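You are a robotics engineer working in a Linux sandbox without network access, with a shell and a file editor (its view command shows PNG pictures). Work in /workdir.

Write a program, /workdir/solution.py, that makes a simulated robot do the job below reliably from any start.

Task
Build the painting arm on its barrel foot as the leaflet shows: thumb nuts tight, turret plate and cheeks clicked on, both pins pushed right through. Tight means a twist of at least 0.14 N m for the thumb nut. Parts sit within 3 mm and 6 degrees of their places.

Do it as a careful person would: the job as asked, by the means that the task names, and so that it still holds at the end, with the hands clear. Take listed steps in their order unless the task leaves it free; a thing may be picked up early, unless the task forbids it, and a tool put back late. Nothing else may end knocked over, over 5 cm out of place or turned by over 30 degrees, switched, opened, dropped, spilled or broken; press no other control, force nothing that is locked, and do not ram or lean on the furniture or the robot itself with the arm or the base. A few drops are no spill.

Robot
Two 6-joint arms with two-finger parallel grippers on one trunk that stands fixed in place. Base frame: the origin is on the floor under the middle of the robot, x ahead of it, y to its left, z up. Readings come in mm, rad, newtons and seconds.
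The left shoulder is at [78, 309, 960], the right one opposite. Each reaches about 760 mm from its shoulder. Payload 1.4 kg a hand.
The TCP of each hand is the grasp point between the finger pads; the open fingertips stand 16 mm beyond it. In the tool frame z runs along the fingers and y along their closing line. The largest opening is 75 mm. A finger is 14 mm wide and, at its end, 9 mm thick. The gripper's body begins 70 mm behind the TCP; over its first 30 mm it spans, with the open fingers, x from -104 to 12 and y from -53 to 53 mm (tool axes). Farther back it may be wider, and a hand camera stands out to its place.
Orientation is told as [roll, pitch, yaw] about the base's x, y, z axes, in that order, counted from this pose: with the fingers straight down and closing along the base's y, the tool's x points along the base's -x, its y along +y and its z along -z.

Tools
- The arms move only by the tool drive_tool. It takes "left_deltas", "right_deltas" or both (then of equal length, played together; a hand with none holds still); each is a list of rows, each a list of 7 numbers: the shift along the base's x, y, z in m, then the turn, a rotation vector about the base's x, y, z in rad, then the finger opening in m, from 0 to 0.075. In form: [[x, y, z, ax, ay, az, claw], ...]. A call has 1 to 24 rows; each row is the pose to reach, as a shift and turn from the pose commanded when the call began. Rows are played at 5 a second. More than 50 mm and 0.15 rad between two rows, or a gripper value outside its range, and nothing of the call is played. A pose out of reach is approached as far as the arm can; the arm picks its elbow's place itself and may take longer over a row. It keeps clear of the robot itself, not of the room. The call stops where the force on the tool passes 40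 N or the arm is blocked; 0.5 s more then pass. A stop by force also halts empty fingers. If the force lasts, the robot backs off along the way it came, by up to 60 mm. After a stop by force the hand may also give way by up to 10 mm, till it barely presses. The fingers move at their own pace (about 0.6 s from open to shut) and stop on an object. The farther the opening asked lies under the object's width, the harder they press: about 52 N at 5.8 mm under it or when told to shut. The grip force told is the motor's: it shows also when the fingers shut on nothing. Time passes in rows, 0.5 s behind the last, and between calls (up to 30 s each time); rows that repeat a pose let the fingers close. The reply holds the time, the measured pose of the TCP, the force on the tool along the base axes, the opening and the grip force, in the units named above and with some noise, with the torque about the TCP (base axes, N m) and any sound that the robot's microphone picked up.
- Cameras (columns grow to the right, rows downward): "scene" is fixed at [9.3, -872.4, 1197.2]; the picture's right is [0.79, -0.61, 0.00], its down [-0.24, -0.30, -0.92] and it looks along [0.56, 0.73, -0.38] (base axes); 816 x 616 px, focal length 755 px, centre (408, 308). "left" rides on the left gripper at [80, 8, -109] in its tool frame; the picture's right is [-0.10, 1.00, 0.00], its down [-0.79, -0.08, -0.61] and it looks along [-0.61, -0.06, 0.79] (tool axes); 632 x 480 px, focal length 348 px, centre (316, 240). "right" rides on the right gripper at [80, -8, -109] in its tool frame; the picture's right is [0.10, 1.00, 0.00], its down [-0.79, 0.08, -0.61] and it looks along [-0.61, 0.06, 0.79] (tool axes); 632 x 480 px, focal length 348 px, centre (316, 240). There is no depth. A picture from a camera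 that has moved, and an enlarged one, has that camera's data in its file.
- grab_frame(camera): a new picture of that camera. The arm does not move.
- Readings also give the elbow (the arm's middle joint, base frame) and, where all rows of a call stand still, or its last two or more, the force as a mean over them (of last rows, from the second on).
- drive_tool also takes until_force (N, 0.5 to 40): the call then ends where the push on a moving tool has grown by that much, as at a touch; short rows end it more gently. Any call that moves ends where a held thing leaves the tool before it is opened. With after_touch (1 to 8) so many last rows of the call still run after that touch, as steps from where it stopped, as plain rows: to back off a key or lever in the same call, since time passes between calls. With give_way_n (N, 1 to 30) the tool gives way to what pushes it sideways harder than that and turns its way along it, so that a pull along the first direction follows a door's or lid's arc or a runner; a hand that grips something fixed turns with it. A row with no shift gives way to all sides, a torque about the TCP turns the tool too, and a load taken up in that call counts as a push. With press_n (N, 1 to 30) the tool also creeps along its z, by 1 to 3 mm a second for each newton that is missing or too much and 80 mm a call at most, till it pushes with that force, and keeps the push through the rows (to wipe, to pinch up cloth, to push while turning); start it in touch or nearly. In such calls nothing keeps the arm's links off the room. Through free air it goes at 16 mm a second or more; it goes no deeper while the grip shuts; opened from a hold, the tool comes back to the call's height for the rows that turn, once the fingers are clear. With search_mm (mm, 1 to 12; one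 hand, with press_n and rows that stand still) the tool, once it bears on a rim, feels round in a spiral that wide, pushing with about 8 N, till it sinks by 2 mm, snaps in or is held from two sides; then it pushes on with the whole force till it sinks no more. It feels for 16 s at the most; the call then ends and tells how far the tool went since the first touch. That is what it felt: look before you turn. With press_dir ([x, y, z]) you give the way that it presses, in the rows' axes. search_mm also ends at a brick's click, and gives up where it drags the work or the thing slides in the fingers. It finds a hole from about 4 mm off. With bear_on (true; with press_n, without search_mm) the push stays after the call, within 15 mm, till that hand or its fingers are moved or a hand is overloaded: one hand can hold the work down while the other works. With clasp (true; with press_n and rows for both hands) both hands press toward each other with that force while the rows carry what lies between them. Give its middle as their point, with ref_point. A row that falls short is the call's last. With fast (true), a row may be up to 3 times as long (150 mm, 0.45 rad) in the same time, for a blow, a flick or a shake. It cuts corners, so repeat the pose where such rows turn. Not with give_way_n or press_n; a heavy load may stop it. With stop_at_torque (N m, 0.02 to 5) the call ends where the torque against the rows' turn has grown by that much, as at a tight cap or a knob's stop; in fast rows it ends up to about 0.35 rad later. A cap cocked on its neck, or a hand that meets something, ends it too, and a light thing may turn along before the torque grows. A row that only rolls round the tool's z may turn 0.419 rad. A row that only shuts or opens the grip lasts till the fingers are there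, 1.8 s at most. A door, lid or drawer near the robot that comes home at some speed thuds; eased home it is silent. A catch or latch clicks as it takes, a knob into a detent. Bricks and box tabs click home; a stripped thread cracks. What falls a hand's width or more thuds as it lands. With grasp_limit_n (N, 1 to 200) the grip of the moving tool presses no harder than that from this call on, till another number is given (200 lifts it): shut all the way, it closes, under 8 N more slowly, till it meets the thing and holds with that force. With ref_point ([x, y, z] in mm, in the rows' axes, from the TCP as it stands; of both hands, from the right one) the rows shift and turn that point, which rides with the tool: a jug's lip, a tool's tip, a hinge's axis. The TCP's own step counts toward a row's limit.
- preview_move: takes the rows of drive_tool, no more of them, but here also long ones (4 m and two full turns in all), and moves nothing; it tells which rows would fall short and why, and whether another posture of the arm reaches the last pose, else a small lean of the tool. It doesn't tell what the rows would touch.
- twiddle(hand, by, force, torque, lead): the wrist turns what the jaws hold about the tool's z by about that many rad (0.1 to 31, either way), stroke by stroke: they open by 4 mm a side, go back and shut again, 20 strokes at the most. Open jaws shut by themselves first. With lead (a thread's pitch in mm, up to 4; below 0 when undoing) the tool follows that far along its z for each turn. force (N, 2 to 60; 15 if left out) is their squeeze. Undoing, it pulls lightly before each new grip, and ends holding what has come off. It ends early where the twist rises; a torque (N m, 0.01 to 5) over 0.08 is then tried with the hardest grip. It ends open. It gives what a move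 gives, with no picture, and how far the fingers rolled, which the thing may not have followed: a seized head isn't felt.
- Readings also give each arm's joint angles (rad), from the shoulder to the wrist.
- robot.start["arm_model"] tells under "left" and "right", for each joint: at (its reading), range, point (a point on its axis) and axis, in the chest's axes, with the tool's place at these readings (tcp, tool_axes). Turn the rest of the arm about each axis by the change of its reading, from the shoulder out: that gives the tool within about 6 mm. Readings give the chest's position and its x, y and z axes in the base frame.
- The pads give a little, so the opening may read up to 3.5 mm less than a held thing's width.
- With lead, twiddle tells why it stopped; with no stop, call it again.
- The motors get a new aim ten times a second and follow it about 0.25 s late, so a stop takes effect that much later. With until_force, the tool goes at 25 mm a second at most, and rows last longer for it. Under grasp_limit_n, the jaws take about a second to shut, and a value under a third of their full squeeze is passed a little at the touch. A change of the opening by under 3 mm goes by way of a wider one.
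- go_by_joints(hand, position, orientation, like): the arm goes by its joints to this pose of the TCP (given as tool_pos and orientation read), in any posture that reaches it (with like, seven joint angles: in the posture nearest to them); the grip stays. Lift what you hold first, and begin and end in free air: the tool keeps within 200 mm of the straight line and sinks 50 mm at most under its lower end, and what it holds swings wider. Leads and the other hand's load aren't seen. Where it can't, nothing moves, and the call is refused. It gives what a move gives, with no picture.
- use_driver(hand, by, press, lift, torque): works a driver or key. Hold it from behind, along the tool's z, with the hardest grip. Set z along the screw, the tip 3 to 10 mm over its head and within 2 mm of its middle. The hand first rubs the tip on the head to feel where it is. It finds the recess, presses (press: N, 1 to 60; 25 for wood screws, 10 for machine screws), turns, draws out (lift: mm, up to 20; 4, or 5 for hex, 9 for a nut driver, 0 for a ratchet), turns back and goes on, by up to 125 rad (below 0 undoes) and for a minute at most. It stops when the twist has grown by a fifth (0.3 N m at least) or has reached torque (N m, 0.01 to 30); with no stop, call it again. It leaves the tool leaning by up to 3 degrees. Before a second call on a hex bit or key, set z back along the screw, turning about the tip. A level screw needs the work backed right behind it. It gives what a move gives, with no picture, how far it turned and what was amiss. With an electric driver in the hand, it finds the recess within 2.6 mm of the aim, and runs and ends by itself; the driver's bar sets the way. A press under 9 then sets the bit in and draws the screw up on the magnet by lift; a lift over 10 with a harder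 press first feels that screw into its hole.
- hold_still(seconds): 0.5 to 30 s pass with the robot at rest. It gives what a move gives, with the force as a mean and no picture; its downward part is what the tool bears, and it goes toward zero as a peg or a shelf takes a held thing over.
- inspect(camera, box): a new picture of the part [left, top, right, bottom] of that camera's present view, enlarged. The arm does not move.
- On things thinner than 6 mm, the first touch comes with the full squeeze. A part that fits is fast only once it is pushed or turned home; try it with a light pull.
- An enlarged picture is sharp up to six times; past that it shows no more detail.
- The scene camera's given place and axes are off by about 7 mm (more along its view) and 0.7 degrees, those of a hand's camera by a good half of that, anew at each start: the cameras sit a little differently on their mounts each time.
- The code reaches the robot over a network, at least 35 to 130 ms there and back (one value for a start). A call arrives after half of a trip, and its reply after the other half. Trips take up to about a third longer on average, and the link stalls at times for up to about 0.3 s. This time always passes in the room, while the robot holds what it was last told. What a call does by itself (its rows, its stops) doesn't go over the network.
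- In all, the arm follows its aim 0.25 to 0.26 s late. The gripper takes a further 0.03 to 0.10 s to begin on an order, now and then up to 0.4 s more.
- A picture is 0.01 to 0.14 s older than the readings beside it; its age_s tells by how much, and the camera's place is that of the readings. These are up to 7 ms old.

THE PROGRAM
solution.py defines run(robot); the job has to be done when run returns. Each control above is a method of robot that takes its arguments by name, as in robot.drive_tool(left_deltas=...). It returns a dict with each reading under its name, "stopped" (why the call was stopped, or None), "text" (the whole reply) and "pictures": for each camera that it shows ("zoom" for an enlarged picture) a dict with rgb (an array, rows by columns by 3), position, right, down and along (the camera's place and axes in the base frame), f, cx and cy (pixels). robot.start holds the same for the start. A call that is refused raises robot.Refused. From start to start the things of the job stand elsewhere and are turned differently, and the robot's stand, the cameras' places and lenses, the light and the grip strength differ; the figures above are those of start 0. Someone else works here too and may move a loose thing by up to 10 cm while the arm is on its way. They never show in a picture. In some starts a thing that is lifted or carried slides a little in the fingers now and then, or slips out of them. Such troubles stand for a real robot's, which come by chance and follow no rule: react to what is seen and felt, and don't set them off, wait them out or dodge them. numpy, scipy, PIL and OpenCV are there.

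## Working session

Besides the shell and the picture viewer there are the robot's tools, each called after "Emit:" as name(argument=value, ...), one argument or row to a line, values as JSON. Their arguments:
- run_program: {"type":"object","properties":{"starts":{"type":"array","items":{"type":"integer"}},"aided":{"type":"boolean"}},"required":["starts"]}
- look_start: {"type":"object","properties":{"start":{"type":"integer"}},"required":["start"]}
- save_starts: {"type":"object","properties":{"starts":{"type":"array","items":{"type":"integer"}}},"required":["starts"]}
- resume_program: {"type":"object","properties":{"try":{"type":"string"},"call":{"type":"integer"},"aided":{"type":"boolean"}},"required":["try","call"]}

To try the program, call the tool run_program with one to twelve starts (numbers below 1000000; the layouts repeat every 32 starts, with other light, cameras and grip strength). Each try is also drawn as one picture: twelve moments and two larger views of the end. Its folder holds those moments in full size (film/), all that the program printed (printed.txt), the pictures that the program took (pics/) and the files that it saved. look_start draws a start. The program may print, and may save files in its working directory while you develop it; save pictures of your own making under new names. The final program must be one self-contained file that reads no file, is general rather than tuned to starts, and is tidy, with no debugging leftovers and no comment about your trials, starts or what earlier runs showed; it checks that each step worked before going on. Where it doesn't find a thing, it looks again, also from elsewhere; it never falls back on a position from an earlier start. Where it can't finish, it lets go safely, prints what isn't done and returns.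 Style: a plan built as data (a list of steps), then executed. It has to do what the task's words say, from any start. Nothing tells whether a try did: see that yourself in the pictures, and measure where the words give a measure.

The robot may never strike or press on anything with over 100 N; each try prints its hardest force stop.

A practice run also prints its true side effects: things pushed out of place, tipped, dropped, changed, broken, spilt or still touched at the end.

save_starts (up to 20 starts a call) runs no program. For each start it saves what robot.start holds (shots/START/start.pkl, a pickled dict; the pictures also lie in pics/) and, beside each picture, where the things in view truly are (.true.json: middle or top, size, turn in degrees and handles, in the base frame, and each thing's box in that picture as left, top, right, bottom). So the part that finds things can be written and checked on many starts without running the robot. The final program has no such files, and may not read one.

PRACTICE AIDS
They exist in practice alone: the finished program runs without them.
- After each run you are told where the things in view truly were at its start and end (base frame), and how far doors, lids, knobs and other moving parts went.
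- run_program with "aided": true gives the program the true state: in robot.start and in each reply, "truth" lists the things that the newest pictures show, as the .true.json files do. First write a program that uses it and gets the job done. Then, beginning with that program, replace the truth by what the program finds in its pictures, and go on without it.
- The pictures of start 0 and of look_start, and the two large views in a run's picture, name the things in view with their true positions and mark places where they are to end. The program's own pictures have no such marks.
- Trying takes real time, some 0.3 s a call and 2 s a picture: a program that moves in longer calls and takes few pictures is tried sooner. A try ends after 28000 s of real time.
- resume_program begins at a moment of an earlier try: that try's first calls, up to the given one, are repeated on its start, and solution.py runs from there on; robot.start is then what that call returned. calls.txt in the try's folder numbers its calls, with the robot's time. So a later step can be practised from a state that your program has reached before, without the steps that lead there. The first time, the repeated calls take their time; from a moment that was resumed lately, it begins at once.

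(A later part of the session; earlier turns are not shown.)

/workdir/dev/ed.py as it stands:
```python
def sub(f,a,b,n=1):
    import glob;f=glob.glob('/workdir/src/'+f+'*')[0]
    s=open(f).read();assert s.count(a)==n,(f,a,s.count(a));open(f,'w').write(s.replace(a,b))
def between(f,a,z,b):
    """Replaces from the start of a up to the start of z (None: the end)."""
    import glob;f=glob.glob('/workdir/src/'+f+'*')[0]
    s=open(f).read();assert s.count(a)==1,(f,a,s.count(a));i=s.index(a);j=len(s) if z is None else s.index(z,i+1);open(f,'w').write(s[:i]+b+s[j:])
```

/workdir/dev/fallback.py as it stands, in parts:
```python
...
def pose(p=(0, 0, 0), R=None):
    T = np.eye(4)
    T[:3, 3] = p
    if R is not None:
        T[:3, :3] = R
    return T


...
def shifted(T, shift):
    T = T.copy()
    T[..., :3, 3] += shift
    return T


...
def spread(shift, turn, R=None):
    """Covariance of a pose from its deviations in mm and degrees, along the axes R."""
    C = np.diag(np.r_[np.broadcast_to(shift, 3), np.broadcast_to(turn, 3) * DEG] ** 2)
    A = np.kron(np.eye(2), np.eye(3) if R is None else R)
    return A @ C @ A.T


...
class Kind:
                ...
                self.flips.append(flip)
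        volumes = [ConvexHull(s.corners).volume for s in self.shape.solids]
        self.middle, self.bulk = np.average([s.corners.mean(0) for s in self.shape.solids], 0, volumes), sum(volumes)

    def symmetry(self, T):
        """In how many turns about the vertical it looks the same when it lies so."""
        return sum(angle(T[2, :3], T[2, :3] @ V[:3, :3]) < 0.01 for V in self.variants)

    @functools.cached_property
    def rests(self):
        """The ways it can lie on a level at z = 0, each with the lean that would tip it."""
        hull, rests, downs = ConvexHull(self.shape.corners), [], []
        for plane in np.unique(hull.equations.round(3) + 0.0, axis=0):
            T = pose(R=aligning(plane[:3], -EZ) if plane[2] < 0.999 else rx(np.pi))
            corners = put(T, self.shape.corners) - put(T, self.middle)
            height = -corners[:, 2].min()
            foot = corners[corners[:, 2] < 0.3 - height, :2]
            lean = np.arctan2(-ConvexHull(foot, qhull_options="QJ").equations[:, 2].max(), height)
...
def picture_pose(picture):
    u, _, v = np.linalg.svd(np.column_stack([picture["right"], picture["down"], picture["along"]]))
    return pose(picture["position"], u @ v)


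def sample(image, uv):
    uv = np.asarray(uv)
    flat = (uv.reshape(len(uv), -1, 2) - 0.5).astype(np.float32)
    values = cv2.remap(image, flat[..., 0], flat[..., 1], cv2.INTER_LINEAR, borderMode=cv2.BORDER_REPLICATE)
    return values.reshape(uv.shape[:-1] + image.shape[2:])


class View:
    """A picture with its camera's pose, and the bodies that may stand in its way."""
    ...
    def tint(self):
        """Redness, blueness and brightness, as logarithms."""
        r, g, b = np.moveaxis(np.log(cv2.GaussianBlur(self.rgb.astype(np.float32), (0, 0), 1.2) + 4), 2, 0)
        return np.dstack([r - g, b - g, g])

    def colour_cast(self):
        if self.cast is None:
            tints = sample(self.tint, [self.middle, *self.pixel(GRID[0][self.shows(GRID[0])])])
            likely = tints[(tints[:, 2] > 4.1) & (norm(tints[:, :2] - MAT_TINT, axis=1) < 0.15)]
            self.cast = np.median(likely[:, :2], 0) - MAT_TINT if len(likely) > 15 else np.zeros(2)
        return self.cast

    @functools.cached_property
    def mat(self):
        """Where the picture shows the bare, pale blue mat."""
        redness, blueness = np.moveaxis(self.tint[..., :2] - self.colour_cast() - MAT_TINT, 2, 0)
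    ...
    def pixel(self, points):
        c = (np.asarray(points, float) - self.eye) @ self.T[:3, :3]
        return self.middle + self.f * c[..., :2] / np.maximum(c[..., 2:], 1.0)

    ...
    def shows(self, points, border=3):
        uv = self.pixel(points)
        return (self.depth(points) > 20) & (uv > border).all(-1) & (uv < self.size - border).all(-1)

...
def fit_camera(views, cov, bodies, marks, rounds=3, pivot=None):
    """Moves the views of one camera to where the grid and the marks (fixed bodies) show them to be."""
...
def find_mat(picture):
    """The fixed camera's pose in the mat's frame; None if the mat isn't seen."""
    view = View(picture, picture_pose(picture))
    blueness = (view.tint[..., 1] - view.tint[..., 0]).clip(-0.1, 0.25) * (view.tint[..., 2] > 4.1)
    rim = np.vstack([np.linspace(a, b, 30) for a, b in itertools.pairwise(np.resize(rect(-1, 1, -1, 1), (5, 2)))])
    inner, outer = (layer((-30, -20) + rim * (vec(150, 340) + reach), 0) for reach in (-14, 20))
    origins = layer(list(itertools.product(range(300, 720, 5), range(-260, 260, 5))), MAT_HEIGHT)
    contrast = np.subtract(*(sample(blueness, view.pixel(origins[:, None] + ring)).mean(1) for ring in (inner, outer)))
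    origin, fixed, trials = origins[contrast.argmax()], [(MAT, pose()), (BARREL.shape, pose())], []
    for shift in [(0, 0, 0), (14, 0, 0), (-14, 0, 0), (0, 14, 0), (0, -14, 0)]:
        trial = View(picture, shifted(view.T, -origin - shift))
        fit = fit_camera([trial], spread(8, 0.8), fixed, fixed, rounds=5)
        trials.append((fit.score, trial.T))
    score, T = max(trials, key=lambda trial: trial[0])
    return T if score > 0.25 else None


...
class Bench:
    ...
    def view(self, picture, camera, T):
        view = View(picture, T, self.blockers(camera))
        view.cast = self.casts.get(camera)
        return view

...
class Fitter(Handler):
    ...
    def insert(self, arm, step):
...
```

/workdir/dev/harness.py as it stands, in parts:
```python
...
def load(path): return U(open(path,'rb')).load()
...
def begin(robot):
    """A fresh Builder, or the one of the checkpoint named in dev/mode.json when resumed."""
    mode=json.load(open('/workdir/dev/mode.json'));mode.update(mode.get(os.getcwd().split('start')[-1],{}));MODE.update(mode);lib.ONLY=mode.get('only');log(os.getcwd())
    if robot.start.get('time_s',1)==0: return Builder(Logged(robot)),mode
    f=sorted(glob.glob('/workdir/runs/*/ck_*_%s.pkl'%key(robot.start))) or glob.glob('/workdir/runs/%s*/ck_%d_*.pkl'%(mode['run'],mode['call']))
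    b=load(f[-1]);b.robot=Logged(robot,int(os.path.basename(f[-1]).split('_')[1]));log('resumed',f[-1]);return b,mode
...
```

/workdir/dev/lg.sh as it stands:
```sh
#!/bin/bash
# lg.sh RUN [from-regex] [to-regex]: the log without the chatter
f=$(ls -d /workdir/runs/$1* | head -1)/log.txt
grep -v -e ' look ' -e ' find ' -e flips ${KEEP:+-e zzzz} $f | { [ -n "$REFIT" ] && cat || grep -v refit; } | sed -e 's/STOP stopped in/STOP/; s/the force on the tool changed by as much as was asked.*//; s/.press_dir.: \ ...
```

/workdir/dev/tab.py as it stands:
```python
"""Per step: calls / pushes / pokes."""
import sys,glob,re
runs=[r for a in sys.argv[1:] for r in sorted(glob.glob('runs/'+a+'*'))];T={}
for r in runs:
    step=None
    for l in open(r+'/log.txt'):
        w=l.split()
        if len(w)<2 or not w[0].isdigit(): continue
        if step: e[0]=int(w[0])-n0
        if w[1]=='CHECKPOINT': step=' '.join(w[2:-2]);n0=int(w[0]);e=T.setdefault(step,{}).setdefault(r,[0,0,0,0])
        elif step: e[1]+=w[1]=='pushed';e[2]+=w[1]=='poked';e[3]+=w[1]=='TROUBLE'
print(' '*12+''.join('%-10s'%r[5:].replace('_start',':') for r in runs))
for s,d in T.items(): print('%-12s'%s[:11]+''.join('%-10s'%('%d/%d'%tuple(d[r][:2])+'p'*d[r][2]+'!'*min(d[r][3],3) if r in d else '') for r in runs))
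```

Emit:
save_starts(
  starts=[68,69,70,71,72,73,74,75,76,77,78,79,96,97,98,99,100,101,102,103],
)

```text
shots/68: start.pkl, pics/000_scene.true.json, pics/000_right.true.json, pics/000_left.true.json
shots/69: start.pkl, pics/000_scene.true.json, pics/000_right.true.json, pics/000_left.true.json
shots/70: start.pkl, pics/000_scene.true.json, pics/000_right.true.json, pics/000_left.true.json
shots/71: start.pkl, pics/000_scene.true.json, pics/000_right.true.json, pics/000_left.true.json
shots/72: start.pkl, pics/000_scene.true.json, pics/000_right.true.json, pics/000_left.true.json
shots/73: start.pkl, pics/000_scene.true.json, pics/000_right.true.json, pics/000_left.true.json
shots/74: start.pkl, pics/000_scene.true.json, pics/000_right.true.json, pics/000_left.true.json
shots/75: start.pkl, pics/000_scene.true.json, pics/000_right.true.json, pics/000_left.true.json
shots/76: start.pkl, pics/000_scene.true.json, pics/000_right.true.json, pics/000_left.true.json
shots/77: start.pkl, pics/000_scene.true.json, pics/000_right.true.json, pics/000_left.true.json
shots/78: start.pkl, pics/000_scene.true.json, pics/000_right.true.json, pics/000_left.true.json
shots/79: start.pkl, pics/000_scene.true.json, pics/000_right.true.json, pics/000_left.true.json
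shots/96: start.pkl, pics/000_scene.true.json, pics/000_right.true.json, pics/000_left.true.json
shots/97: start.pkl, pics/000_scene.true.json, pics/000_right.true.json, pics/000_left.true.json
shots/98: start.pkl, pics/000_scene.true.json, pics/000_right.true.json, pics/000_left.true.json
shots/99: start.pkl, pics/000_scene.true.json, pics/000_right.true.json, pics/000_left.true.json
shots/100: start.pkl, pics/000_scene.true.json, pics/000_right.true.json, pics/000_left.true.json
shots/101: start.pkl, pics/000_scene.true.json, pics/000_right.true.json, pics/000_left.true.json
shots/102: start.pkl, pics/000_scene.true.json, pics/000_right.true.json, pics/000_left.true.json
shots/103: start.pkl, pics/000_scene.true.json, pics/000_right.true.json, pics/000_left.true.json
```

```bash
cd /workdir; cat dev/t_mat.py; cat dev/lib.py
```

```text
from lib import *
S=pickle.load(open('dev/scenes.pkl','rb'));ims=[]
for s in range(16):
    st=pickle.load(open(f'shots/{s}/start.pkl','rb'));O,T0=S[s];t0=time.time();p=st['pictures']['scene']
    T=find_mat(p);v=View(p,T);W=[(MAT,pose()),(BARREL,pose())];f=fit_camera([v],spread(.5,.1),W,W)
    c=picture_pose(p);print(s,'%.1fs'%(time.time()-t0),gap(T0,T)[:3],'%.2f'%f.score,put(c@inv(T),(0,0,0))-O,c[:3,3]-T[:3,3]-O,v.cast)
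    im=gam(v.rgb);im[v.mat>0,0]=0;ims.append(im)
save(ims,4,scale=.45)
import glob,os,pickle,sys,time,json
for _f in sorted(glob.glob('/workdir/src/[0-9]*.py')): exec(compile(open(_f).read(),_f,'exec'))
np.set_printoptions(precision=2,suppress=True,linewidth=170)
def sheet(ims,cols):
    h=max(i.shape[0] for i in ims);w=max(i.shape[1] for i in ims);rows=(len(ims)+cols-1)//cols
    o=np.zeros((rows*h,cols*w,3),np.uint8)
    for k,i in enumerate(ims): o[k//cols*h:k//cols*h+i.shape[0],k%cols*w:k%cols*w+i.shape[1]]=i
    return o
def save(ims,c,name='a',scale=1):
    o=sheet(ims,c)
    if scale!=1: o=cv2.resize(o,None,fx=scale,fy=scale,interpolation=cv2.INTER_AREA)
    cv2.imwrite(f'/workdir/view/{name}.png',np.ascontiguousarray(o[...,::-1]))
def gam(i,g=.65): return (255*(i/255.)**g).astype(np.uint8)
def draw(v,bodies,text='',im=None,col=((255,0,0),(0,255,0),(0,255,255),(255,0,255),(255,255,0))):
    im=gam(v.rgb) if im is None else im
    for k,(s,T) in enumerate(bodies):
        P=v.outline(s,T,v.obstacles([b for j,b in enumerate(bodies) if j!=k],put(T,s.centre),s.radius),900)[0]
        for u in v.pixel(P): cv2.circle(im,(int((u[0]-.5)*16),int((u[1]-.5)*16)),10,col[k%len(col)],-1,cv2.LINE_AA,4)
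    if text: cv2.putText(im,text,(3,18),0,.6,(0,0,0),3);cv2.putText(im,text,(3,18),0,.6,(255,255,0),1)
    return im
def ortho(v,T,w,h,s,step=5):
    W,H=int(w*s),int(h*s);u,vv=np.meshgrid((np.arange(W)-W/2)/s,(H/2-np.arange(H))/s)
    im=gam(sample(v.rgb,v.pixel(put(T,np.stack([u,vv,0*u],-1)))),.6);o=im.copy()
    for x in np.arange(-400,400,step):
        c=(255,0,0) if x%(2*step)==0 else (0,160,255)
        a=int(round(W/2+x*s));cv2.line(o,(a,0),(a,H),c);a=int(round(H/2-x*s));cv2.line(o,(0,a),(W,a),c)
    im=cv2.addWeighted(im,.75,o,.25,0)
    for x in np.arange(-400,400,2*step):
        cv2.putText(im,f'{x:g}',(int(W/2+x*s)-8,12),0,.4,(255,0,0));cv2.putText(im,f'{x:g}',(0,int(H/2-x*s)+4),0,.4,(255,0,0))
    return im
```

```bash
cd /workdir; cat > /tmp/e.py <<'E'
import sys;sys.path.insert(0,'/workdir/dev')
from ed import *
between('30','    def colour_cast(self):','    @functools.cached_property\n    def mat','''    def colour_cast(self):
        """How far the commonest light tint where the mat should be is from the mat's own."""
        if self.cast is None:
            tints = sample(self.tint, [self.middle, *self.pixel(GRID[0][self.shows(GRID[0])])])
            tints = tints[tints[:, 2] > 4.3, :2]
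            alike = norm(tints[:, None] - tints, axis=2) < 0.03
            self.cast = np.median(tints[alike[alike.sum(1).argmax()]], 0) - MAT_TINT if len(tints) > 15 else np.zeros(2)
        return self.cast

''')
sub('35','''    blueness = (view.tint[..., 1] - view.tint[..., 0]).clip(-0.1, 0.25) * (view.tint[..., 2] > 4.1)
''','''    blueness, light = view.tint[..., 1] - view.tint[..., 0], view.tint[..., 2] > 4.1
    blueness = (blueness - np.median(blueness[light])).clip(-0.1, 0.25) * light
''')
E
python /tmp/e.py; cat > dev/t_mat2.py <<'E'
from lib import *
S=pickle.load(open('dev/scenes.pkl','rb'));ims=[]
for s in map(int,sys.argv[1:]):
    st=pickle.load(open(f'shots/{s}/start.pkl','rb'));O,T0=S[s%32];t0=time.time();p=st['pictures']['scene']
    T=find_mat(p)
    if T is None: print(s,'NONE');continue
    v=View(p,T);W=[(MAT,pose()),(BARREL.shape,pose())];f=fit_camera([v],spread(.5,.1),W,W)
    c=picture_pose(p);o=''
    for h in SIDES:
        q=st['pictures'][h];u=View(q,shifted(picture_pose(q),-O));n=u.shows(GRID[0]).sum();t=sample(u.tint,[u.middle,*u.pixel(GRID[0][u.shows(GRID[0])])])
        o+=' | %s n%d %s L%.1f m%.2f'%(h[0],n,u.colour_cast(),np.percentile(t[:,2],75),u.mat.mean())
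    t=sample(v.tint,v.pixel(GRID[0][v.shows(GRID[0])]))
    print(s,'%.2f'%f.score,(put(c@inv(T),(0,0,0))-O).round(),v.cast,'L%.1f'%np.median(t[:,2]),o,flush=True)
E
(python dev/t_mat2.py $(seq 0 15) $(seq 32 43) > /tmp/a.txt &  python dev/t_mat2.py $(seq 44 47) $(seq 64 79) $(seq 96 103) > /tmp/b.txt; wait); cat /tmp/a.txt /tmp/b.txt
```

```text
0 0.51 [ 20.  -2. -10.] [-0.01  0.  ] L5.1  | r n971 [ 0.04 -0.03] L5.4 m0.15 | l n349 [ 0.03 -0.01] L5.2 m0.05
1 0.53 [-14.  24.  14.] [ 0.06 -0.05] L4.9  | r n947 [ 0.08 -0.07] L5.3 m0.36 | l n730 [ 0.06 -0.06] L5.2 m0.24
2 0.57 [-5. -3.  1.] [0.06 0.02] L4.9  | r n920 [0.   0.03] L5.0 m0.29 | l n766 [0.01 0.02] L5.2 m0.27
3 0.52 [-10.  -3.  -4.] [-0.    0.04] L5.1  | r n536 [-0.07  0.13] L5.2 m0.06 | l n541 [-0.04  0.03] L5.2 m0.05
4 0.57 [19. -3.  0.] [0.02 0.  ] L5.1  | r n855 [ 0.23 -0.11] L5.1 m0.20 | l n420 [0.03 0.03] L5.3 m0.09
5 0.52 [-2. -7.  2.] [ 0.   -0.02] L4.9  | r n889 [ 0.04 -0.04] L5.2 m0.36 | l n261 [ 0.03 -0.04] L5.1 m0.08
6 0.54 [ 1. 12.  2.] [ 0.04 -0.  ] L5.4  | r n957 [ 0.03 -0.04] L5.2 m0.18 | l n462 [ 0.03 -0.03] L5.2 m0.05
7 0.47 [ -6. -21.  -2.] [-0.01  0.01] L5.0  | r n949 [-0.01  0.03] L5.2 m0.22 | l n406 [-0.01  0.02] L5.4 m0.09
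8 0.57 [ 3.  1. -1.] [ 0.05 -0.06] L5.0  | r n957 [ 0.04 -0.05] L5.4 m0.31 | l n772 [ 0.05 -0.06] L5.1 m0.18
9 0.53 [ 20. -14.  10.] [ 0.04 -0.07] L5.0  | r n807 [ 0.08 -0.08] L5.3 m0.43 | l n736 [ 0.07 -0.08] L5.3 m0.32
10 0.44 [-2. -7. -4.] [0.03 0.02] L5.0  | r n934 [0.02 0.01] L5.2 m0.35 | l n351 [ 0.03 -0.03] L5.3 m0.09
11 0.50 [  0.   9. -11.] [-0.02  0.04] L4.9  | r n808 [-0.04 -0.04] L5.2 m0.32 | l n270 [-0.01  0.01] L5.2 m0.12
12 0.54 [  4. -10.  -4.] [-0.01  0.02] L5.0  | r n670 [-0.02  0.06] L5.2 m0.06 | l n419 [-0.02  0.05] L5.1 m0.06
13 0.50 [ 9. -6.  3.] [ 0.06 -0.01] L4.9  | r n879 [0.01 0.01] L5.1 m0.27 | l n804 [-0.01  0.03] L5.1 m0.23
14 0.49 [ -6. -12.  -0.] [ 0.03 -0.02] L5.0  | r n922 [-0.02  0.02] L5.1 m0.29 | l n372 [ 0.02 -0.03] L5.1 m0.11
15 0.48 [-7. -7.  7.] [-0.01  0.04] L4.9  | r n937 [-0.03  0.06] L5.2 m0.25 | l n440 [0.03 0.03] L5.1 m0.09
32 0.60 [ 1. 17. -4.] [ 0.05 -0.03] L5.1  | r n949 [0.01 0.01] L5.3 m0.22 | l n355 [ 0.04 -0.01] L5.1 m0.05
33 0.46 [3. 9. 7.] [0.   0.03] L4.8  | r n855 [ 0.07 -0.01] L5.3 m0.29 | l n755 [0.   0.05] L5.1 m0.27
34 0.56 [-1.  4. -5.] [ 0.12 -0.02] L4.9  | r n829 [-0.    0.04] L5.0 m0.33 | l n324 [-0.01  0.04] L5.2 m0.09
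35 0.40 [  8. -18.  19.] [-0.01  0.03] L5.1  | r n493 [-0.05  0.03] L5.3 m0.06 | l n579 [-0.03  0.02] L5.3 m0.07
36 0.56 [ 6. -1.  2.] [ 0.03 -0.01] L5.1  | r n900 [ 0.05 -0.01] L5.2 m0.20 | l n386 [ 0.01 -0.01] L5.4 m0.09
37 0.44 [ 3. -1. -7.] [ 0.04 -0.  ] L5.1  | r n890 [ 0.06 -0.01] L5.3 m0.35 | l n302 [-0.01  0.01] L5.3 m0.10
38 0.43 [  7. -20.  11.] [ 0.02 -0.01] L5.2  | r n560 [ 0.04 -0.03] L5.2 m0.06 | l n469 [-0.02  0.01] L5.3 m0.05
39 0.42 [ 2. -1.  8.] [0.03 0.01] L5.0  | r n959 [ 0.07 -0.03] L5.0 m0.21 | l n833 [ 0.06 -0.02] L5.2 m0.21
40 0.50 [-9. -6.  9.] [0.01 0.02] L4.9  | r n964 [0.04 0.  ] L5.0 m0.19 | l n806 [ 0.04 -0.  ] L5.1 m0.23
41 0.50 [-13.   6.  17.] [ 0.02 -0.02] L5.1  | r n425 [ 0.01 -0.02] L5.3 m0.16 | l n586 [0.   0.01] L4.9 m0.22
42 0.59 [-10.   7.   7.] [-0.01  0.03] L5.0  | r n937 [-0.03  0.03] L5.1 m0.32 | l n732 [0.01 0.01] L5.2 m0.20
43 0.49 [  3.  11. -12.] [ 0.07 -0.05] L5.1  | r n600 [0.08 0.01] L5.2 m0.25 | l n275 [ 0.07 -0.05] L5.2 m0.13
44 0.46 [-2. -2. -2.] [ 0.05 -0.04] L5.0  | r n916 [-0.    0.01] L5.2 m0.19 | l n413 [0.01 0.01] L5.4 m0.07
45 0.54 [-4. -8. -1.] [-0.    0.05] L4.9  | r n887 [0.01 0.04] L5.1 m0.29 | l n867 [-0.03  0.04] L5.1 m0.23
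46 0.54 [-2. 16. 10.] [ 0.04 -0.01] L4.9  | r n825 [ 0.07 -0.02] L5.3 m0.30 | l n349 [0.04 0.  ] L5.3 m0.11
47 0.52 [-5. -8. -7.] [ 0.03 -0.03] L4.9  | r n948 [-0.01  0.02] L5.1 m0.22 | l n899 [ 0.01 -0.01] L5.0 m0.26
64 0.41 [-2.  3. -3.] [ 0.04 -0.05] L5.1  | r n751 [ 0.01 -0.02] L5.2 m0.08 | l n385 [ 0.04 -0.03] L5.2 m0.06
65 0.50 [ -4. -45. -10.] [0.04 0.01] L4.9  | r n948 [0.01 0.01] L5.1 m0.23 | l n757 [0.01 0.  ] L5.3 m0.29
66 0.43 [-18.  -8.  11.] [-0.03  0.04] L5.1  | r n827 [-0.01  0.02] L5.2 m0.33 | l n319 [ 0.02 -0.02] L5.2 m0.09
67 0.56 [ -8. -23.   8.] [-0.01  0.05] L5.2  | r n498 [-0.01  0.04] L5.1 m0.05 | l n541 [-0.    0.05] L5.1 m0.05
68 0.55 [6. 4. 3.] [ 0.06 -0.07] L5.1  | r n958 [ 0.01 -0.03] L5.3 m0.21 | l n391 [ 0.04 -0.06] L5.2 m0.09
69 0.61 [ 6. 16. -1.] [ 0.05 -0.02] L5.1  | r n951 [ 0.04 -0.01] L5.3 m0.29 | l n263 [ 0. -0.] L5.4 m0.08
70 0.48 [-12.   5. -15.] [-0.04  0.03] L5.1  | r n956 [-0.01  0.02] L5.1 m0.18 | l n515 [-0.01  0.03] L5.3 m0.06
71 0.60 [-11.   7.  11.] [-0.01  0.03] L5.1  | r n603 [-0.04  0.05] L5.3 m0.10 | l n362 [-0.02 -0.  ] L5.3 m0.08
72 0.57 [ -1. -14.   3.] [0.01 0.02] L5.0  | r n961 [-0.01  0.04] L5.0 m0.19 | l n488 [0.02 0.01] L5.2 m0.06
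73 0.57 [ 2. 11.  0.] [ 0.02 -0.02] L5.2  | r n426 [-0.01  0.  ] L5.3 m0.16 | l n754 [ 0.05 -0.06] L5.2 m0.30
74 0.47 [-0. -1.  3.] [-0.01  0.04] L5.0  | r n930 [-0.01  0.03] L5.2 m0.32 | l n348 [-0.04  0.03] L5.2 m0.10
75 0.53 [ 1. -7. -6.] [-0.05  0.07] L4.8  | r n808 [-0.02  0.04] L5.0 m0.29 | l n857 [-0.01  0.04] L5.0 m0.31
76 0.51 [-7.  0.  4.] [-0.04  0.08] L4.9  | r n616 [-0.    0.04] L5.2 m0.06 | l n414 [-0.01  0.05] L5.3 m0.06
77 0.45 [21.  5. 17.] [ 0.02 -0.01] L5.0  | r n897 [ 0.06 -0.02] L5.0 m0.30 | l n796 [ 0.01 -0.04] L5.2 m0.23
78 0.61 [-6. -4. 11.] [ 0.02 -0.01] L5.1  | r n930 [ 0.02 -0.01] L5.3 m0.26 | l n326 [ 0.01 -0.03] L5.3 m0.10
79 0.56 [-3. 11.  8.] [0.02 0.01] L5.0  | r n947 [ 0.06 -0.03] L5.1 m0.26 | l n438 [ 0.13 -0.07] L5.3 m0.09
96 0.54 [-8. 18.  1.] [0.   0.01] L5.1  | r n971 [0.   0.03] L5.3 m0.16 | l n352 [ 0.03 -0.  ] L5.1 m0.06
97 0.49 [ 3. -9.  9.] [ 0.01 -0.01] L4.8  | r n949 [ 0.03 -0.04] L5.2 m0.26 | l n737 [ 0.05 -0.02] L5.0 m0.23
98 0.50 [-3. -5. -3.] [-0.  0.] L5.0  | r n971 [ 0.04 -0.03] L5.2 m0.20 | l n761 [0. 0.] L5.2 m0.26
99 0.58 [  4.  -4. -15.] [ 0.05 -0.06] L5.2  | r n493 [ 0.03 -0.04] L5.2 m0.05 | l n575 [ 0.05 -0.04] L5.2 m0.07
100 0.54 [19. -6. 11.] [-0.02  0.01] L5.1  | r n954 [ 0.02 -0.03] L5.4 m0.20 | l n386 [ 0.01 -0.01] L5.1 m0.08
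101 0.55 [-16.  -6.   0.] [ 0.04 -0.03] L5.1  | r n947 [ 0.03 -0.  ] L5.3 m0.29 | l n261 [-0.12  0.06] L5.3 m0.09
102 0.49 [-14.  -3.   1.] [-0.    0.03] L5.1  | r n951 [-0.    0.02] L5.4 m0.18 | l n784 [-0.01  0.03] L5.2 m0.16
103 0.47 [-6. 20. 13.] [ 0.04 -0.  ] L4.9  | r n952 [ 0.05 -0.02] L5.1 m0.23 | l n408 [ 0.11 -0.05] L5.4 m0.12
```

```bash
cd /workdir; python dev/tab.py 022_start0 022_start2 022_start3 022_start7 022_start12 022_start13; W=170 dev/lg.sh 022_start7 '^5[0-9] ' 'CHECKPOINT battery' | head -70
```

```text
            022:0     022:2     022:3     022:7     022:12    022:13    
prepare     123/0     0/0       93/0      246/0!!!  0/0       33/0      
battery     65/1      29/1      75/1      35/1      50/2      36/1      
base servo  75/1      47/1      56/1      77/1      78/1      36/1      
far spacer  39/1      39/1      44/3      41/1      223/7!!   61/3      
near spacer 66/4      51/1      51/2      40/1      74/3      45/1      
bridge plat 47/1      32/2      74/3      65/3      76/4      34/1      
far thumb n 190/1     198/3     235/1     180/1     234/1     182/1     
near thumb  179/2     186/1     178/1     231/3!    212/3     166/1     
bearing rin 41/2      57/1      51/1      40/1      29/1      42/3      
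turret plat 82/1!     48/1      159/0!!!  51/1      158/0!!!  57/1      
far cheek   86/3      43/2                55/1                41/2      
near cheek  44/2      59/2                44/1                49/2      
upper link  54/1      51/1                53/1                43/1      
shoulder pi 15/2ppp   166/5p!!!           94/3p               117/1pp   
forearm     70/1      88/1                193/6!              171/6!    
elbow pin   65/1p     136/1p!!!           71/1p               140/4p    
wrist block 74/1      67/1                51/1                57/1      
wrist servo 132/1!    47/1                37/1                44/1      
brush       51/1      71/6                51/1                394/3!!!  
inspect     10/0      10/0                12/0                          
56 FOUND FOREARM [168.9 -166.0 5.0|0.0 -0.7 -9.9]
56 FOUND BLOCK [102.1 -92.1 0.2|-0.6 -0.0 88.6]
56 FOUND SERVO [24.4 352.2 -11.6|0.5 -0.1 -130.3]
56 FOUND BATTERY [-28.8 -92.0 -0.0|-0.3 0.0 108.5]
56 FOUND WRIST_SERVO [-143.9 -12.2 0.0|-0.6 -0.2 -16.9]
56 FOUND NUT [-73.0 332.4 -11.9|1.3 0.0 40.3]
56 FOUND NUT [-79.9 240.2 -0.1|0.5 0.0 6.1]
56 FOUND SPACER [-86.9 294.1 -0.0|-0.0 -0.0 -1.1]
56 FOUND SPACER [-174.4 360.1 -12.1|0.1 -0.0 -4.9]
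57 CHECKPOINT prepare cpu 46
57 ready battery 1.17 1.17
57 ready base servo 5.40 5.40
57 ready far spacer 2.66 2.66
57 ready near spacer 1.58 1.58
57 ready far thumb nut 2.48 2.48
57 ready near thumb nut 1.20 1.20
57 ready forearm inf inf
57 plan drag right 1.91 0.00 0 [148.9 -166.0 5.0|0.0 -0.7 -9.9] [168.1 -159.3 37.3|78.1 135.2 29.6]
68 dragged [-20.0 0.0 0.0] [-8.7 1.5 -2.6|0.9 -2.8 -0.3] [-0.5 -0.6 4.2]
69 LOST FOREARM [160.2 -164.2 5.2|0.0 -1.3 -10.0]
82 FOUND FOREARM [158.7 -162.2 -2.7|-4.9 -89.8 -9.9]
82 ready forearm inf inf
82 plan drag right 4.09 0.00 0 [158.7 -82.2 -2.7|-4.9 -89.8 -9.9] [161.1 -160.3 23.6|-108.0 108.0 -20.5]
93 dragged [0.0 80.0 0.0] [9.9 76.1 -3.6|-1.3 -2.8 -0.3] [2.9 -0.8 2.3]
94 LOST FOREARM [168.4 -86.2 -2.6|-4.9 -89.6 -9.9]
112 FOUND FOREARM [163.1 -87.5 -2.6|-4.3 -89.5 -9.4]
112 ready forearm inf inf
112 plan tow right 5.29 24.00 38.64 None [155.7 -137.5 7.0|-67.4 123.7 26.6]
122 at grasp [-1.0 -0.6 -2.0|-0.3 0.6 -0.6] [-5.5 -0.8 0.1]
123 at grasp [0.1 -0.4 0.2|-0.3 -0.2 -0.3] [-4.5 -0.6 0.9]
124 closed 24.00 17.10 [-0.5 0.1 2.3|-0.2 0.0 0.0] [0.2 -0.6 0.5]
131 LOST FOREARM [163.2 -87.8 -2.6|-4.4 -89.4 -9.4]
131 TROUBLE forearm the part is not where it should be
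153 FOUND FOREARM [194.0 -78.4 -2.6|-26.5 -87.6 -31.2]
153 ready forearm inf inf
153 plan tow right 4.90 24.00 24.00 None [165.4 -120.9 7.1|-62.9 125.6 24.2]
161 at grasp [-1.5 -1.2 -1.3|-0.1 0.6 -0.4] [-4.7 -1.2 1.0]
162 at grasp [-1.0 -0.0 -1.3|-0.1 0.2 -0.2] [-4.9 -0.8 1.0]
163 closed 24.00 17.80 [-0.6 -0.1 -1.2|-0.1 0.1 -0.3] [-1.1 -0.1 0.4]
170 LOST FOREARM [194.2 -79.0 -2.7|-26.4 -87.5 -31.2]
170 TROUBLE forearm the part is not where it should be
192 FOUND FOREARM [190.0 -47.4 -2.6|-14.5 -89.2 -19.5]
192 ready forearm inf inf
192 plan drag right 4.96 0.00 0 [190.0 -127.4 -2.6|-14.5 -89.2 -19.5] [189.1 -42.7 23.2|73.6 127.5 37.9]
204 dragged [-0.0 -80.0 0.0] [13.4 -70.8 -5.7|3.3 -4.2 0.2] [2.3 1.3 3.6]
205 LOST FOREARM [203.2 -118.6 -2.6|-14.5 -88.7 -19.6]
220 FOUND FOREARM [186.7 -122.1 -2.7|-14.3 -89.5 -19.1]
220 ready forearm inf inf
220 plan tow right 3.92 28.60 43.24 None [193.1 -104.9 6.1|-51.0 123.7 22.6]
229 at grasp [-1.1 -0.9 -2.8|0.1 0.7 -0.3] [-5.7 -0.8 1.3]
230 at grasp [-0.5 -1.3 0.1|-0.2 0.1 0.0] [-5.7 -1.3 0.8]
231 closed 28.60 29.90 [-5.5 1.0 -1.5|0.6 1.9 -0.7] [1.2 -0.8 0.2]
236 lifted 28.50 [-3.2 2.2 3.9|11.7 -0.2 10.6]
251 put down [0.4 -0.0 0.9|0.2 -0.1 0.2] [-0.3 0.5 0.4]
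258 LOST FOREARM [9.5 -271.1 21.2|-25.0 -87.4 -38.9]
258 TROUBLE forearm the part is not where it should be
271 FOUND FOREARM [8.7 -268.9 9.3|-29.8 -87.0 -34.4]
271 ready wrist block inf 6.00
271 plan put down right 6.00 32 32 [-124.5 185.0 0.0|0.0 0.0 90.0] [98.5 -91.9 22.3|1.7 149.6 -0.9]
280 at grasp [-0.3 0.3 -1.0|0.0 0.1 0.2] [-1.9 0.4 -0.6]
281 closed 32 31.10 [-1.7 0.2 -1.2|0.1 0.3 0.3] [-1.4 -0.4 0.4]
286 lifted 31.10 [0.7 0.0 0.3|0.0 -0.2 -0.0]
296 put down [0.3 0.3 -0.5|-0.2 0.0 -0.1] [0.1 -0.0 2.3]
303 ready wrist block 1.58 1.58
303 ready wrist servo 1.74 1.74
303 ready forearm 8.73 8.73
303 CHECKPOINT battery cpu 201
```

```bash
cd /workdir; sed -n 78,84p src/20_kit.py >/dev/null; grep -n -A4 'across(EZ, 22, (0, 0, -0.85))' src/20_kit.py; W=150 dev/lg.sh 022_start7 'CHECKPOINT forearm' 'CHECKPOINT elbow' | head -70;  W=150 dev/lg.sh 022_start13 'CHECKPOINT forearm' 'CHECKPOINT elbow' | head -70
```

```text
103:             + across(EZ, 22, (0, 0, -0.85)) + at_a_pinch(EZ, 26, (0, -28, -2.9), (2, -28, -2.9), (-2, -28, -2.9))
104-             + at_a_pinch(EZ, 24, (0, -42, -2.6), (2, -42, -2.6), (-2, -42, -2.6)) + at_a_pinch(EX, 8, (0, -60, -3))
105-             + at_a_pinch(EY, 12, (0, -83.9, 14), (0, -83.9, 18), (3, -83.9, 14), (-3, -83.9, 14)))
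106-    return Kind("red", bodies, marks, grips, tinted=slice(1))
107-
1309 CHECKPOINT forearm cpu 370
1309 plan put down right 9.20 22.00 22.00 [-132.1 -253.3 57.7|-52.4 90.7 -90.7] [4.5 -275.0 20.6|-61.8 135.3 18.2]
1320 at grasp [1.6 0.2 -0.0|-0.2 -0.6 -0.4] [-1.8 0.3 0.8]
1321 closed 22.00 21.30 [-0.0 -0.5 0.4|-0.1 0.1 -0.5] [0.9 -0.6 1.6]
1324 lifted 21.30 [-0.9 0.3 -0.5|1.7 -0.1 1.4]
1335 put down [0.1 -0.5 -0.1|-0.5 -0.1 0.2] [-1.2 0.9 2.4]
1342 plan fit right 2.04 8.00 8.00 None [-128.3 -254.7 94.9|-46.1 -164.1 -4.0]
1353 at grasp [-0.2 0.6 -1.9|-0.3 -0.1 -0.2] [-0.3 -0.4 0.6]
1354 at grasp [0.4 -0.2 0.3|-0.3 -0.3 -0.2] [-1.6 0.4 0.2]
1355 closed 8.00 7.20 [0.7 0.1 0.3|-0.0 -0.4 -0.3] [-1.9 -0.1 -0.1]
1358 lifted 7.20 [0.5 0.2 0.0|-0.1 -0.3 -0.4]
1367 MISS [-0.7 -3.1 -40.9|1.7 -0.7 1.0] [-0.2 -0.4 0.5]
1373 MISS [1.7 -3.2 -34.1|1.1 0.4 0.6] [0.1 0.0 0.2]
1377 MISS [-1.0 0.2 -34.4|-0.7 -0.0 0.2] [-0.6 -0.1 0.3]
1383 MISS [0.1 0.3 -35.0|-0.3 -0.4 -0.3] [-2.1 0.3 -0.2]
1384   >  {'until_force': 8} STOP row 17 (right hand): 
1384 pushed [4.3 -3.9 -26.8|-3.1 1.9 -2.9] [-2.3 0.3 1.1]
1385   >  {'until_force': 8} STOP row 7 (right hand): 
1385 pushed [4.2 -4.3 -27.4|-3.0 2.4 -2.5] [-1.6 0.2 0.3]
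1390 MISS [2.9 0.7 -26.9|-3.5 1.9 -2.1] [-1.8 -0.1 0.6]
1397 MISS [-0.1 -0.9 -33.1|1.2 0.6 0.1] [0.6 -0.1 -1.4]
1398 pushed [-0.5 -1.1 -3.7|0.2 0.9 -0.1] [0.8 -0.6 2.9]
1403 MISS [-0.0 -2.7 -5.0|-1.1 0.7 0.1] [0.0 -0.6 2.5]
1410 MISS [1.2 1.2 -37.4|0.3 0.5 2.9] [-2.7 0.3 -0.5]
1416 MISS [-1.2 -1.9 -34.6|0.4 0.1 -1.5] [-2.8 0.1 -0.7]
1422 MISS [1.4 0.1 -31.4|-0.9 -0.7 -0.6] [0.3 0.4 -1.7]
1428 MISS [0.1 0.5 -36.2|-0.2 -0.2 -0.3] [2.1 -0.1 -1.0]
1429 pushed [0.2 -0.1 -0.6|-0.2 -0.0 -0.3] [-0.1 0.0 0.2]
1436 LET GO [-0.3 2.9 0.4|-1.2 -0.1 2.6] False
1436 TROUBLE forearm the part is not home
1439 plan fit left 1.82 20.00 20.00 None [0.8 77.0 178.3|103.6 104.6 -37.8]
1448 at grasp [0.1 0.4 -2.3|0.3 -0.2 0.1] [0.1 -0.1 0.9]
1449 at grasp [0.0 0.4 -1.7|0.3 -0.2 0.1] [0.4 0.2 0.7]
1450 closed 20.00 18.80 [0.8 1.7 1.8|0.2 -0.2 -0.0] [1.8 0.0 1.4]
1455 lifted 18.80 [-0.4 0.5 -2.3|0.2 -0.3 0.6]
1463 MISS [0.6 -2.8 -38.0|-0.1 -1.1 -2.2] [4.3 -1.6 0.7]
1469 MISS [-1.5 -1.7 -36.1|0.1 0.6 -1.1] [0.2 0.1 0.1]
1475 MISS [-2.5 -0.5 -35.6|-0.0 0.4 -0.7] [-3.8 2.1 -2.0]
1481 MISS [-0.6 -0.6 -35.8|-0.2 0.1 -0.3] [-3.6 1.9 -1.6]
1482   >  {'until_force': 8} STOP row 14 (left hand): 
1482 pushed [1.6 3.5 -28.1|1.4 0.0 0.3] [-4.2 2.0 -1.3]
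1487 MISS [0.3 1.0 -27.1|1.4 0.0 -0.5] [-4.2 1.8 -1.8]
1494 MISS [0.1 -0.9 -34.5|0.3 0.3 -0.2] [-4.4 2.0 -1.8]
1495 pushed [0.2 0.6 0.1|0.3 0.2 0.3] [4.5 -0.6 4.2]
1502 LET GO [0.1 0.4 0.1|-0.2 -0.3 0.3] False
1502 PLACED forearm [0.1 0.4 0.1|-0.2 -0.3 0.3]
1502 CHECKPOINT elbow pin cpu 405
995 CHECKPOINT forearm cpu 237
995 plan put down right 5.61 20.00 20.00 [-119.5 233.9 16.7|0.0 0.0 150.0] [125.6 -255.3 25.4|-33.7 156.4 11.2]
1004 at grasp [0.7 1.4 -0.1|-0.1 -0.0 -0.2] [-4.9 -0.1 1.2]
1005 closed 20.00 19.10 [-0.0 0.3 0.1|-0.1 0.1 -0.3] [-2.2 -0.4 0.2]
1008 lifted 19.10 [-1.1 -0.2 -0.2|-0.0 0.2 -0.4]
1018 put down [-1.1 1.7 0.6|0.1 -0.0 0.0] [0.9 2.2 3.9]
1025 plan fit left 1.37 8.00 8.00 None [-100.7 264.9 22.8|-76.3 132.1 20.3]
1035 LOST FOREARM [-119.0 233.3 16.7|-0.3 -0.1 150.0]
1035 TROUBLE forearm the part is not where it should be
1051 FOUND FOREARM [-128.3 136.8 16.7|-0.8 0.1 145.4]
1051 plan fit left 1.40 8.00 8.00 None [-107.7 166.8 22.8|-70.9 134.5 18.3]
1060 at grasp [-0.6 0.7 -0.2|0.2 -0.0 -0.2] [-0.5 -0.9 1.2]
1061 closed 8.00 7.00 [-0.4 0.3 0.6|0.0 -0.2 -0.2] [-1.3 0.8 0.5]
1066 lifted 7.00 [-1.6 0.1 -0.0|-0.0 -0.2 0.2]
1075 MISS [-2.4 -2.7 -42.9|0.4 -1.3 0.2] [-3.2 2.1 -2.0]
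1081 MISS [0.1 -2.9 -31.4|-0.0 -0.6 -0.1] [3.7 -1.9 0.6]
1087 MISS [-1.4 0.9 -37.6|0.3 0.1 0.3] [-2.7 2.1 -1.9]
1093 MISS [1.3 -1.5 -32.9|-0.5 0.2 -0.2] [3.7 -2.1 0.7]
1099 MISS [-0.4 -0.2 -37.4|0.9 0.3 0.1] [-3.2 2.0 -1.7]
1100   >  {'until_force': 8} STOP row 21 (left hand): 
1100 pushed [1.2 -0.9 -4.4|-0.4 -0.1 0.1] [-4.6 3.2 -2.6]
1101   >  {'until_force': 8} STOP row 2 (left hand): 
1101 pushed [0.6 -1.2 -5.1|-0.2 -0.0 -0.3] [-2.7 1.9 -2.1]
1106 MISS [0.3 0.2 -5.5|-0.5 -0.6 -0.2] [0.5 -0.0 1.5]
1113 MISS [3.7 -3.4 -32.7|-2.4 -0.9 -0.4] [4.0 -2.4 0.7]
1119 MISS [1.5 0.2 -33.6|-0.4 -0.4 -0.1] [0.1 -0.4 -1.2]
1125 MISS [0.7 -0.4 -34.8|-0.3 0.1 0.0] [0.9 -0.9 -0.4]
1126   >  {'until_force': 8} STOP row 10 (left hand): 
1126 pushed [-0.9 0.1 -33.1|0.5 0.5 -0.1] [-4.5 2.4 -3.0]
1127   >  {'until_force': 8} STOP row 4 (left hand): 
1127 pushed [-0.2 1.2 -32.9|0.3 0.1 -0.0] [-1.4 1.3 -0.5]
1132 MISS [-1.1 0.7 -32.7|1.6 0.2 -0.0] [-1.2 0.7 -0.8]
1133   >  {'press_n': 4, , 'search_mm': 7} STOP row 10 (left hand): it sank and bears again, or is held from two sides; the commanded pose is now the 
1133 felt 1 [1.1 -5.0 -5.6|0.5 -0.6 0.2] [0.1 0.3 4.7]
1134   >  {'until_force': 8} STOP row 3 (left hand): 
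1134 pushed [2.0 -2.6 -4.3|-0.0 -0.4 0.0] [-4.1 2.4 -1.4]
1139 MISS [0.1 -0.6 -3.6|1.3 0.2 0.1] [-3.9 2.6 -1.7]
1146 MISS [-0.5 -1.0 -34.9|0.5 -0.4 -0.2] [0.7 0.3 0.4]
1152 MISS [0.9 -1.4 -31.2|-0.6 -0.6 -0.2] [3.5 -1.9 0.3]
1158 MISS [-0.2 -0.5 -34.1|-0.4 -0.4 -0.1] [-0.6 0.2 -1.6]
1159 pushed [0.8 -1.6 0.3|-0.2 -0.1 -0.2] [-1.2 1.0 2.8]
1166 LET GO [0.0 0.1 -0.2|-0.9 -0.6 -0.0] False
1166 PLACED forearm [0.0 0.1 -0.2|-0.9 -0.6 -0.0]
1166 CHECKPOINT elbow pin cpu 273
```

```bash
cd /workdir; W=150 dev/lg.sh 022_start12 'CHECKPOINT far spacer' 'CHECKPOINT near spacer' | head -70; cat dev/s_rep.py
```

```text
187 CHECKPOINT far spacer cpu 117
187 plan fit left 3.39 15 15 None [-113.0 348.1 6.1|32.8 136.8 -11.6]
197 at grasp [1.1 0.4 -0.3|-0.0 0.1 0.4] [-1.5 -0.2 0.7]
198 closed 15 13.70 [-0.4 -0.7 -0.8|-0.1 0.2 0.1] [-1.5 -0.2 1.4]
203 lifted 13.70 [-0.7 -0.1 1.0|0.0 0.9 0.0]
211 MISS [2.8 -2.6 -37.3|-0.7 -0.7 -0.0] [4.5 -3.0 -0.1]
215 MISS [0.4 -1.0 -34.9|-0.2 -0.3 -0.2] [2.2 -1.6 0.6]
219 MISS [0.8 -1.1 -30.2|-0.1 -0.5 -0.4] [3.9 -2.3 0.0]
225 MISS [-1.6 0.4 -35.8|0.1 0.1 -1.1] [-1.9 1.3 -0.2]
231 MISS [0.7 0.2 -31.8|-0.1 -0.1 0.5] [3.7 -2.4 0.1]
232   >  {'until_force': 8} STOP row 14 (left hand): 
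232 pushed [-0.5 -0.1 -15.0|0.1 0.3 0.4] [-4.9 3.1 -0.4]
233   >  {'until_force': 8} STOP row 3 (left hand): 
233 pushed [-0.5 0.3 -15.4|0.2 0.4 0.2] [-2.2 1.6 0.1]
238 MISS [-0.5 0.4 -16.2|-0.5 -0.0 -0.2] [-2.4 1.7 0.0]
245 MISS [1.6 -0.1 -33.5|-0.4 -0.8 0.0] [3.5 -2.5 -0.1]
249 MISS [2.0 -0.4 -33.1|-0.1 -0.5 -1.1] [4.6 -3.3 -0.4]
255 MISS [1.1 0.7 -34.6|0.3 -0.3 -1.6] [4.1 -2.6 -0.3]
261 MISS [1.0 0.7 -34.9|0.1 -0.1 -0.8] [1.2 -0.8 -0.6]
262   >  {'until_force': 8} STOP row 17 (left hand): 
262 pushed [-0.3 0.8 -15.9|0.2 0.5 -0.1] [-1.3 1.1 1.4]
263   >  {'until_force': 8} STOP row 4 (left hand): 
263 pushed [-0.3 0.1 -15.5|0.0 -0.0 0.1] [-3.6 2.4 0.3]
268 MISS [-0.6 0.2 -15.6|-0.5 -0.7 -0.8] [-5.1 3.1 0.1]
275 MISS [1.3 -0.8 -33.7|-0.3 -0.5 -1.2] [4.1 -2.7 -0.2]
281 MISS [0.3 0.5 -35.9|0.1 -0.1 -1.1] [-1.4 0.5 -0.5]
282 pushed [-0.7 -0.2 -15.3|0.3 0.3 0.1] [0.5 1.0 2.7]
285 MISS [-0.6 0.2 -16.3|0.5 0.2 -0.2] [0.5 1.0 2.7]
292 MISS [0.5 -0.7 -34.8|0.1 -0.1 -1.3] [3.7 -2.5 -0.3]
293 pushed [0.2 0.4 -13.4|-0.1 0.4 0.1] [0.6 0.0 1.6]
298 MISS [-0.1 0.3 -13.8|-0.1 0.4 -0.8] [-0.8 0.3 0.6]
305 LET GO [-0.2 0.3 -11.9|0.5 -0.1 -0.0] False
305 TROUBLE far spacer the part is not home
308 plan fit right 1.96 15 15 None [35.6 -2.0 72.1|-18.6 139.2 6.1]
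317 at grasp [-0.2 0.5 -1.2|0.1 0.1 0.3] [-4.6 -1.6 0.2]
318 closed 15 13.80 [-1.2 0.2 -2.7|0.1 0.3 0.2] [-1.7 -0.9 0.4]
323 lifted 13.80 [1.0 0.0 0.8|-0.0 0.2 -0.0]
331 MISS [2.0 -0.2 -47.4|0.4 -7.1 -0.1] [-0.1 0.3 1.0]
337 TROUBLE far spacer the part has shifted in the fingers
352 put down [-4.7 -1.5 -5.3|0.0 1.3 -0.1] [-4.2 -0.9 7.0]
362 plan fit right 2.99 15 15 None [-8.7 -144.5 19.6|-52.2 141.9 14.2]
371 at grasp [0.2 0.3 -1.1|0.0 -0.1 -0.3] [-2.1 -1.2 0.5]
372 closed 15 13.90 [-1.2 -0.2 -0.7|-0.1 -0.0 -0.4] [-1.4 -0.2 0.4]
377 lifted 13.90 [0.2 0.1 -0.1|0.2 1.4 -0.1]
385 MISS [-1.2 -1.3 -44.1|-0.2 -0.0 -0.7] [-4.2 -1.9 -0.8]
391 MISS [-0.1 1.2 -32.4|0.1 -0.1 0.0] [3.8 1.6 0.0]
397 MISS [0.0 1.0 -33.0|0.2 -0.1 0.3] [3.9 1.4 -0.0]
398 pushed [-0.2 -0.1 -1.9|-0.1 0.1 0.1] [-0.2 0.9 0.8]
403 MISS [-0.8 -0.4 -3.3|-0.3 0.3 -0.3] [-0.1 0.1 0.9]
410 LET GO [0.1 0.3 0.2|0.0 0.4 -0.3] False
410 PLACED far spacer [0.1 0.3 0.2|0.0 0.4 -0.3]
410 CHECKPOINT near spacer cpu 165
start=b.robot.start;chest=pose(start["chest position"]);rng=np.random.default_rng(0)
arm=Arm('right',chest,pose());arm.errors[:]=0;arm.take(start);arm.forget_aim();b.arms=[arm]
def err(): return gap(arm.aim,limb_poses(arm.side,arm.q)[3])
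for name,T0,way in (('A',pose((460,-130,1050),rot(vec(0,150,0)*DEG)),-EZ),('B',pose((520,-100,930),rz(.4)@rot(vec(0,165,0)*DEG)),-EZ),('C',pose((400,-40,930),rot(vec(0,145,0)*DEG)),EX)):
    J=lambda T:joints_for(1,inv(chest)@T)
    b.drive(arm,joint_line(arm,arm.q,J(T0),30)[1:],13,2)
    sg=np.sign(J(shifted(T0,5*way))-J(T0)+1e-9);log(name,J(shifted(T0,10*way))*100-J(T0)*100)
    for how in ('plain','line10','line20','j.015','j.03'):
        E=[];F=[]
        for k in range(7):
            T=shifted(T0,rng.uniform(-1.5,1.5,3));q=J(T)
            if how=='plain': path=[q]
            elif how[0]=='l': d=float(how[4:]);path=[J(shifted(T,-s*d*way)) for s in (.5,1,1,.75,.5,.3,.15,0)]
            else: d=float(how[1:]);path=[q-s*d*sg for s in (.5,1,1,.75,.5,.3,.15,0)]
            b.drive(arm,path,13,2);E.append(err())
            if how!='plain' or k%2:
                b.drive(arm,[J(shifted(T,s*way)) for s in np.arange(1,7.)],13,2);F.append(err()-E[-1])
                if how=='plain': b.drive(arm,[q],13,2)
        E=np.array(E)[1:];F=np.array(F)[1:];log(name,how,'mean',E.mean(0),'sd',E.std(0),'then',F.mean(0),'sd',F.std(0))
```

```bash
cd /workdir; ls runs/022_start12/ov | grep -E '^030[0-9]'; REFIT=1 W=250 dev/lg.sh 022_start12 '^298 ' '^308 '; python - <<'E'
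import cv2,glob,numpy as np
fs=sorted(glob.glob('/workdir/runs/022_start12/ov/0305*'))[:2]
ims=[cv2.resize(cv2.imread(f),(632,480)) for f in fs];cv2.imwrite('/workdir/view/a.png',np.hstack(ims))
E
```

```text
0305_examine_0.jpg
0305_examine_1.jpg
0305_examine_2.jpg
298 refit BARREL ((0.49 [0.1 0.0 0.0|0.0 -0.0 0.0]) (0.49 [0.1 0.0 0.0|0.0 -0.0 0.1])) 287.41 (0.04 0.07)
298 refit SPACER ((0.51 [-0.0 0.1 0.1|0.0 0.0 0.9]) (0.51 [-0.0 0.1 0.1|0.0 0.0 1.0]) (0.51 [-0.0 0.1 0.1|0.0 0.0 1.0])) 99.71 (0.07 3.01)
298 MISS [-0.1 0.3 -13.8|-0.1 0.4 -0.8] [-0.8 0.3 0.6]
305 refit SPACER ((0.21 [0.1 -0.3 4.9|-0.5 0.1 0.1]) (0.20 [0.2 -0.4 4.9|-0.8 0.1 0.5])) 77.05 (0.12 1.34)
305 refit BARREL ((0.47 [-0.1 -0.0 -0.0|-0.0 0.0 0.0]) (0.47 [-0.1 -0.0 -0.0|-0.0 0.0 0.0])) 279.00 (0.04 0.08)
305 LET GO [-0.2 0.3 -11.9|0.5 -0.1 -0.0] False
305 TROUBLE far spacer the part is not home
308 plan fit right 1.96 15 15 None [35.6 -2.0 72.1|-18.6 139.2 6.1]
```

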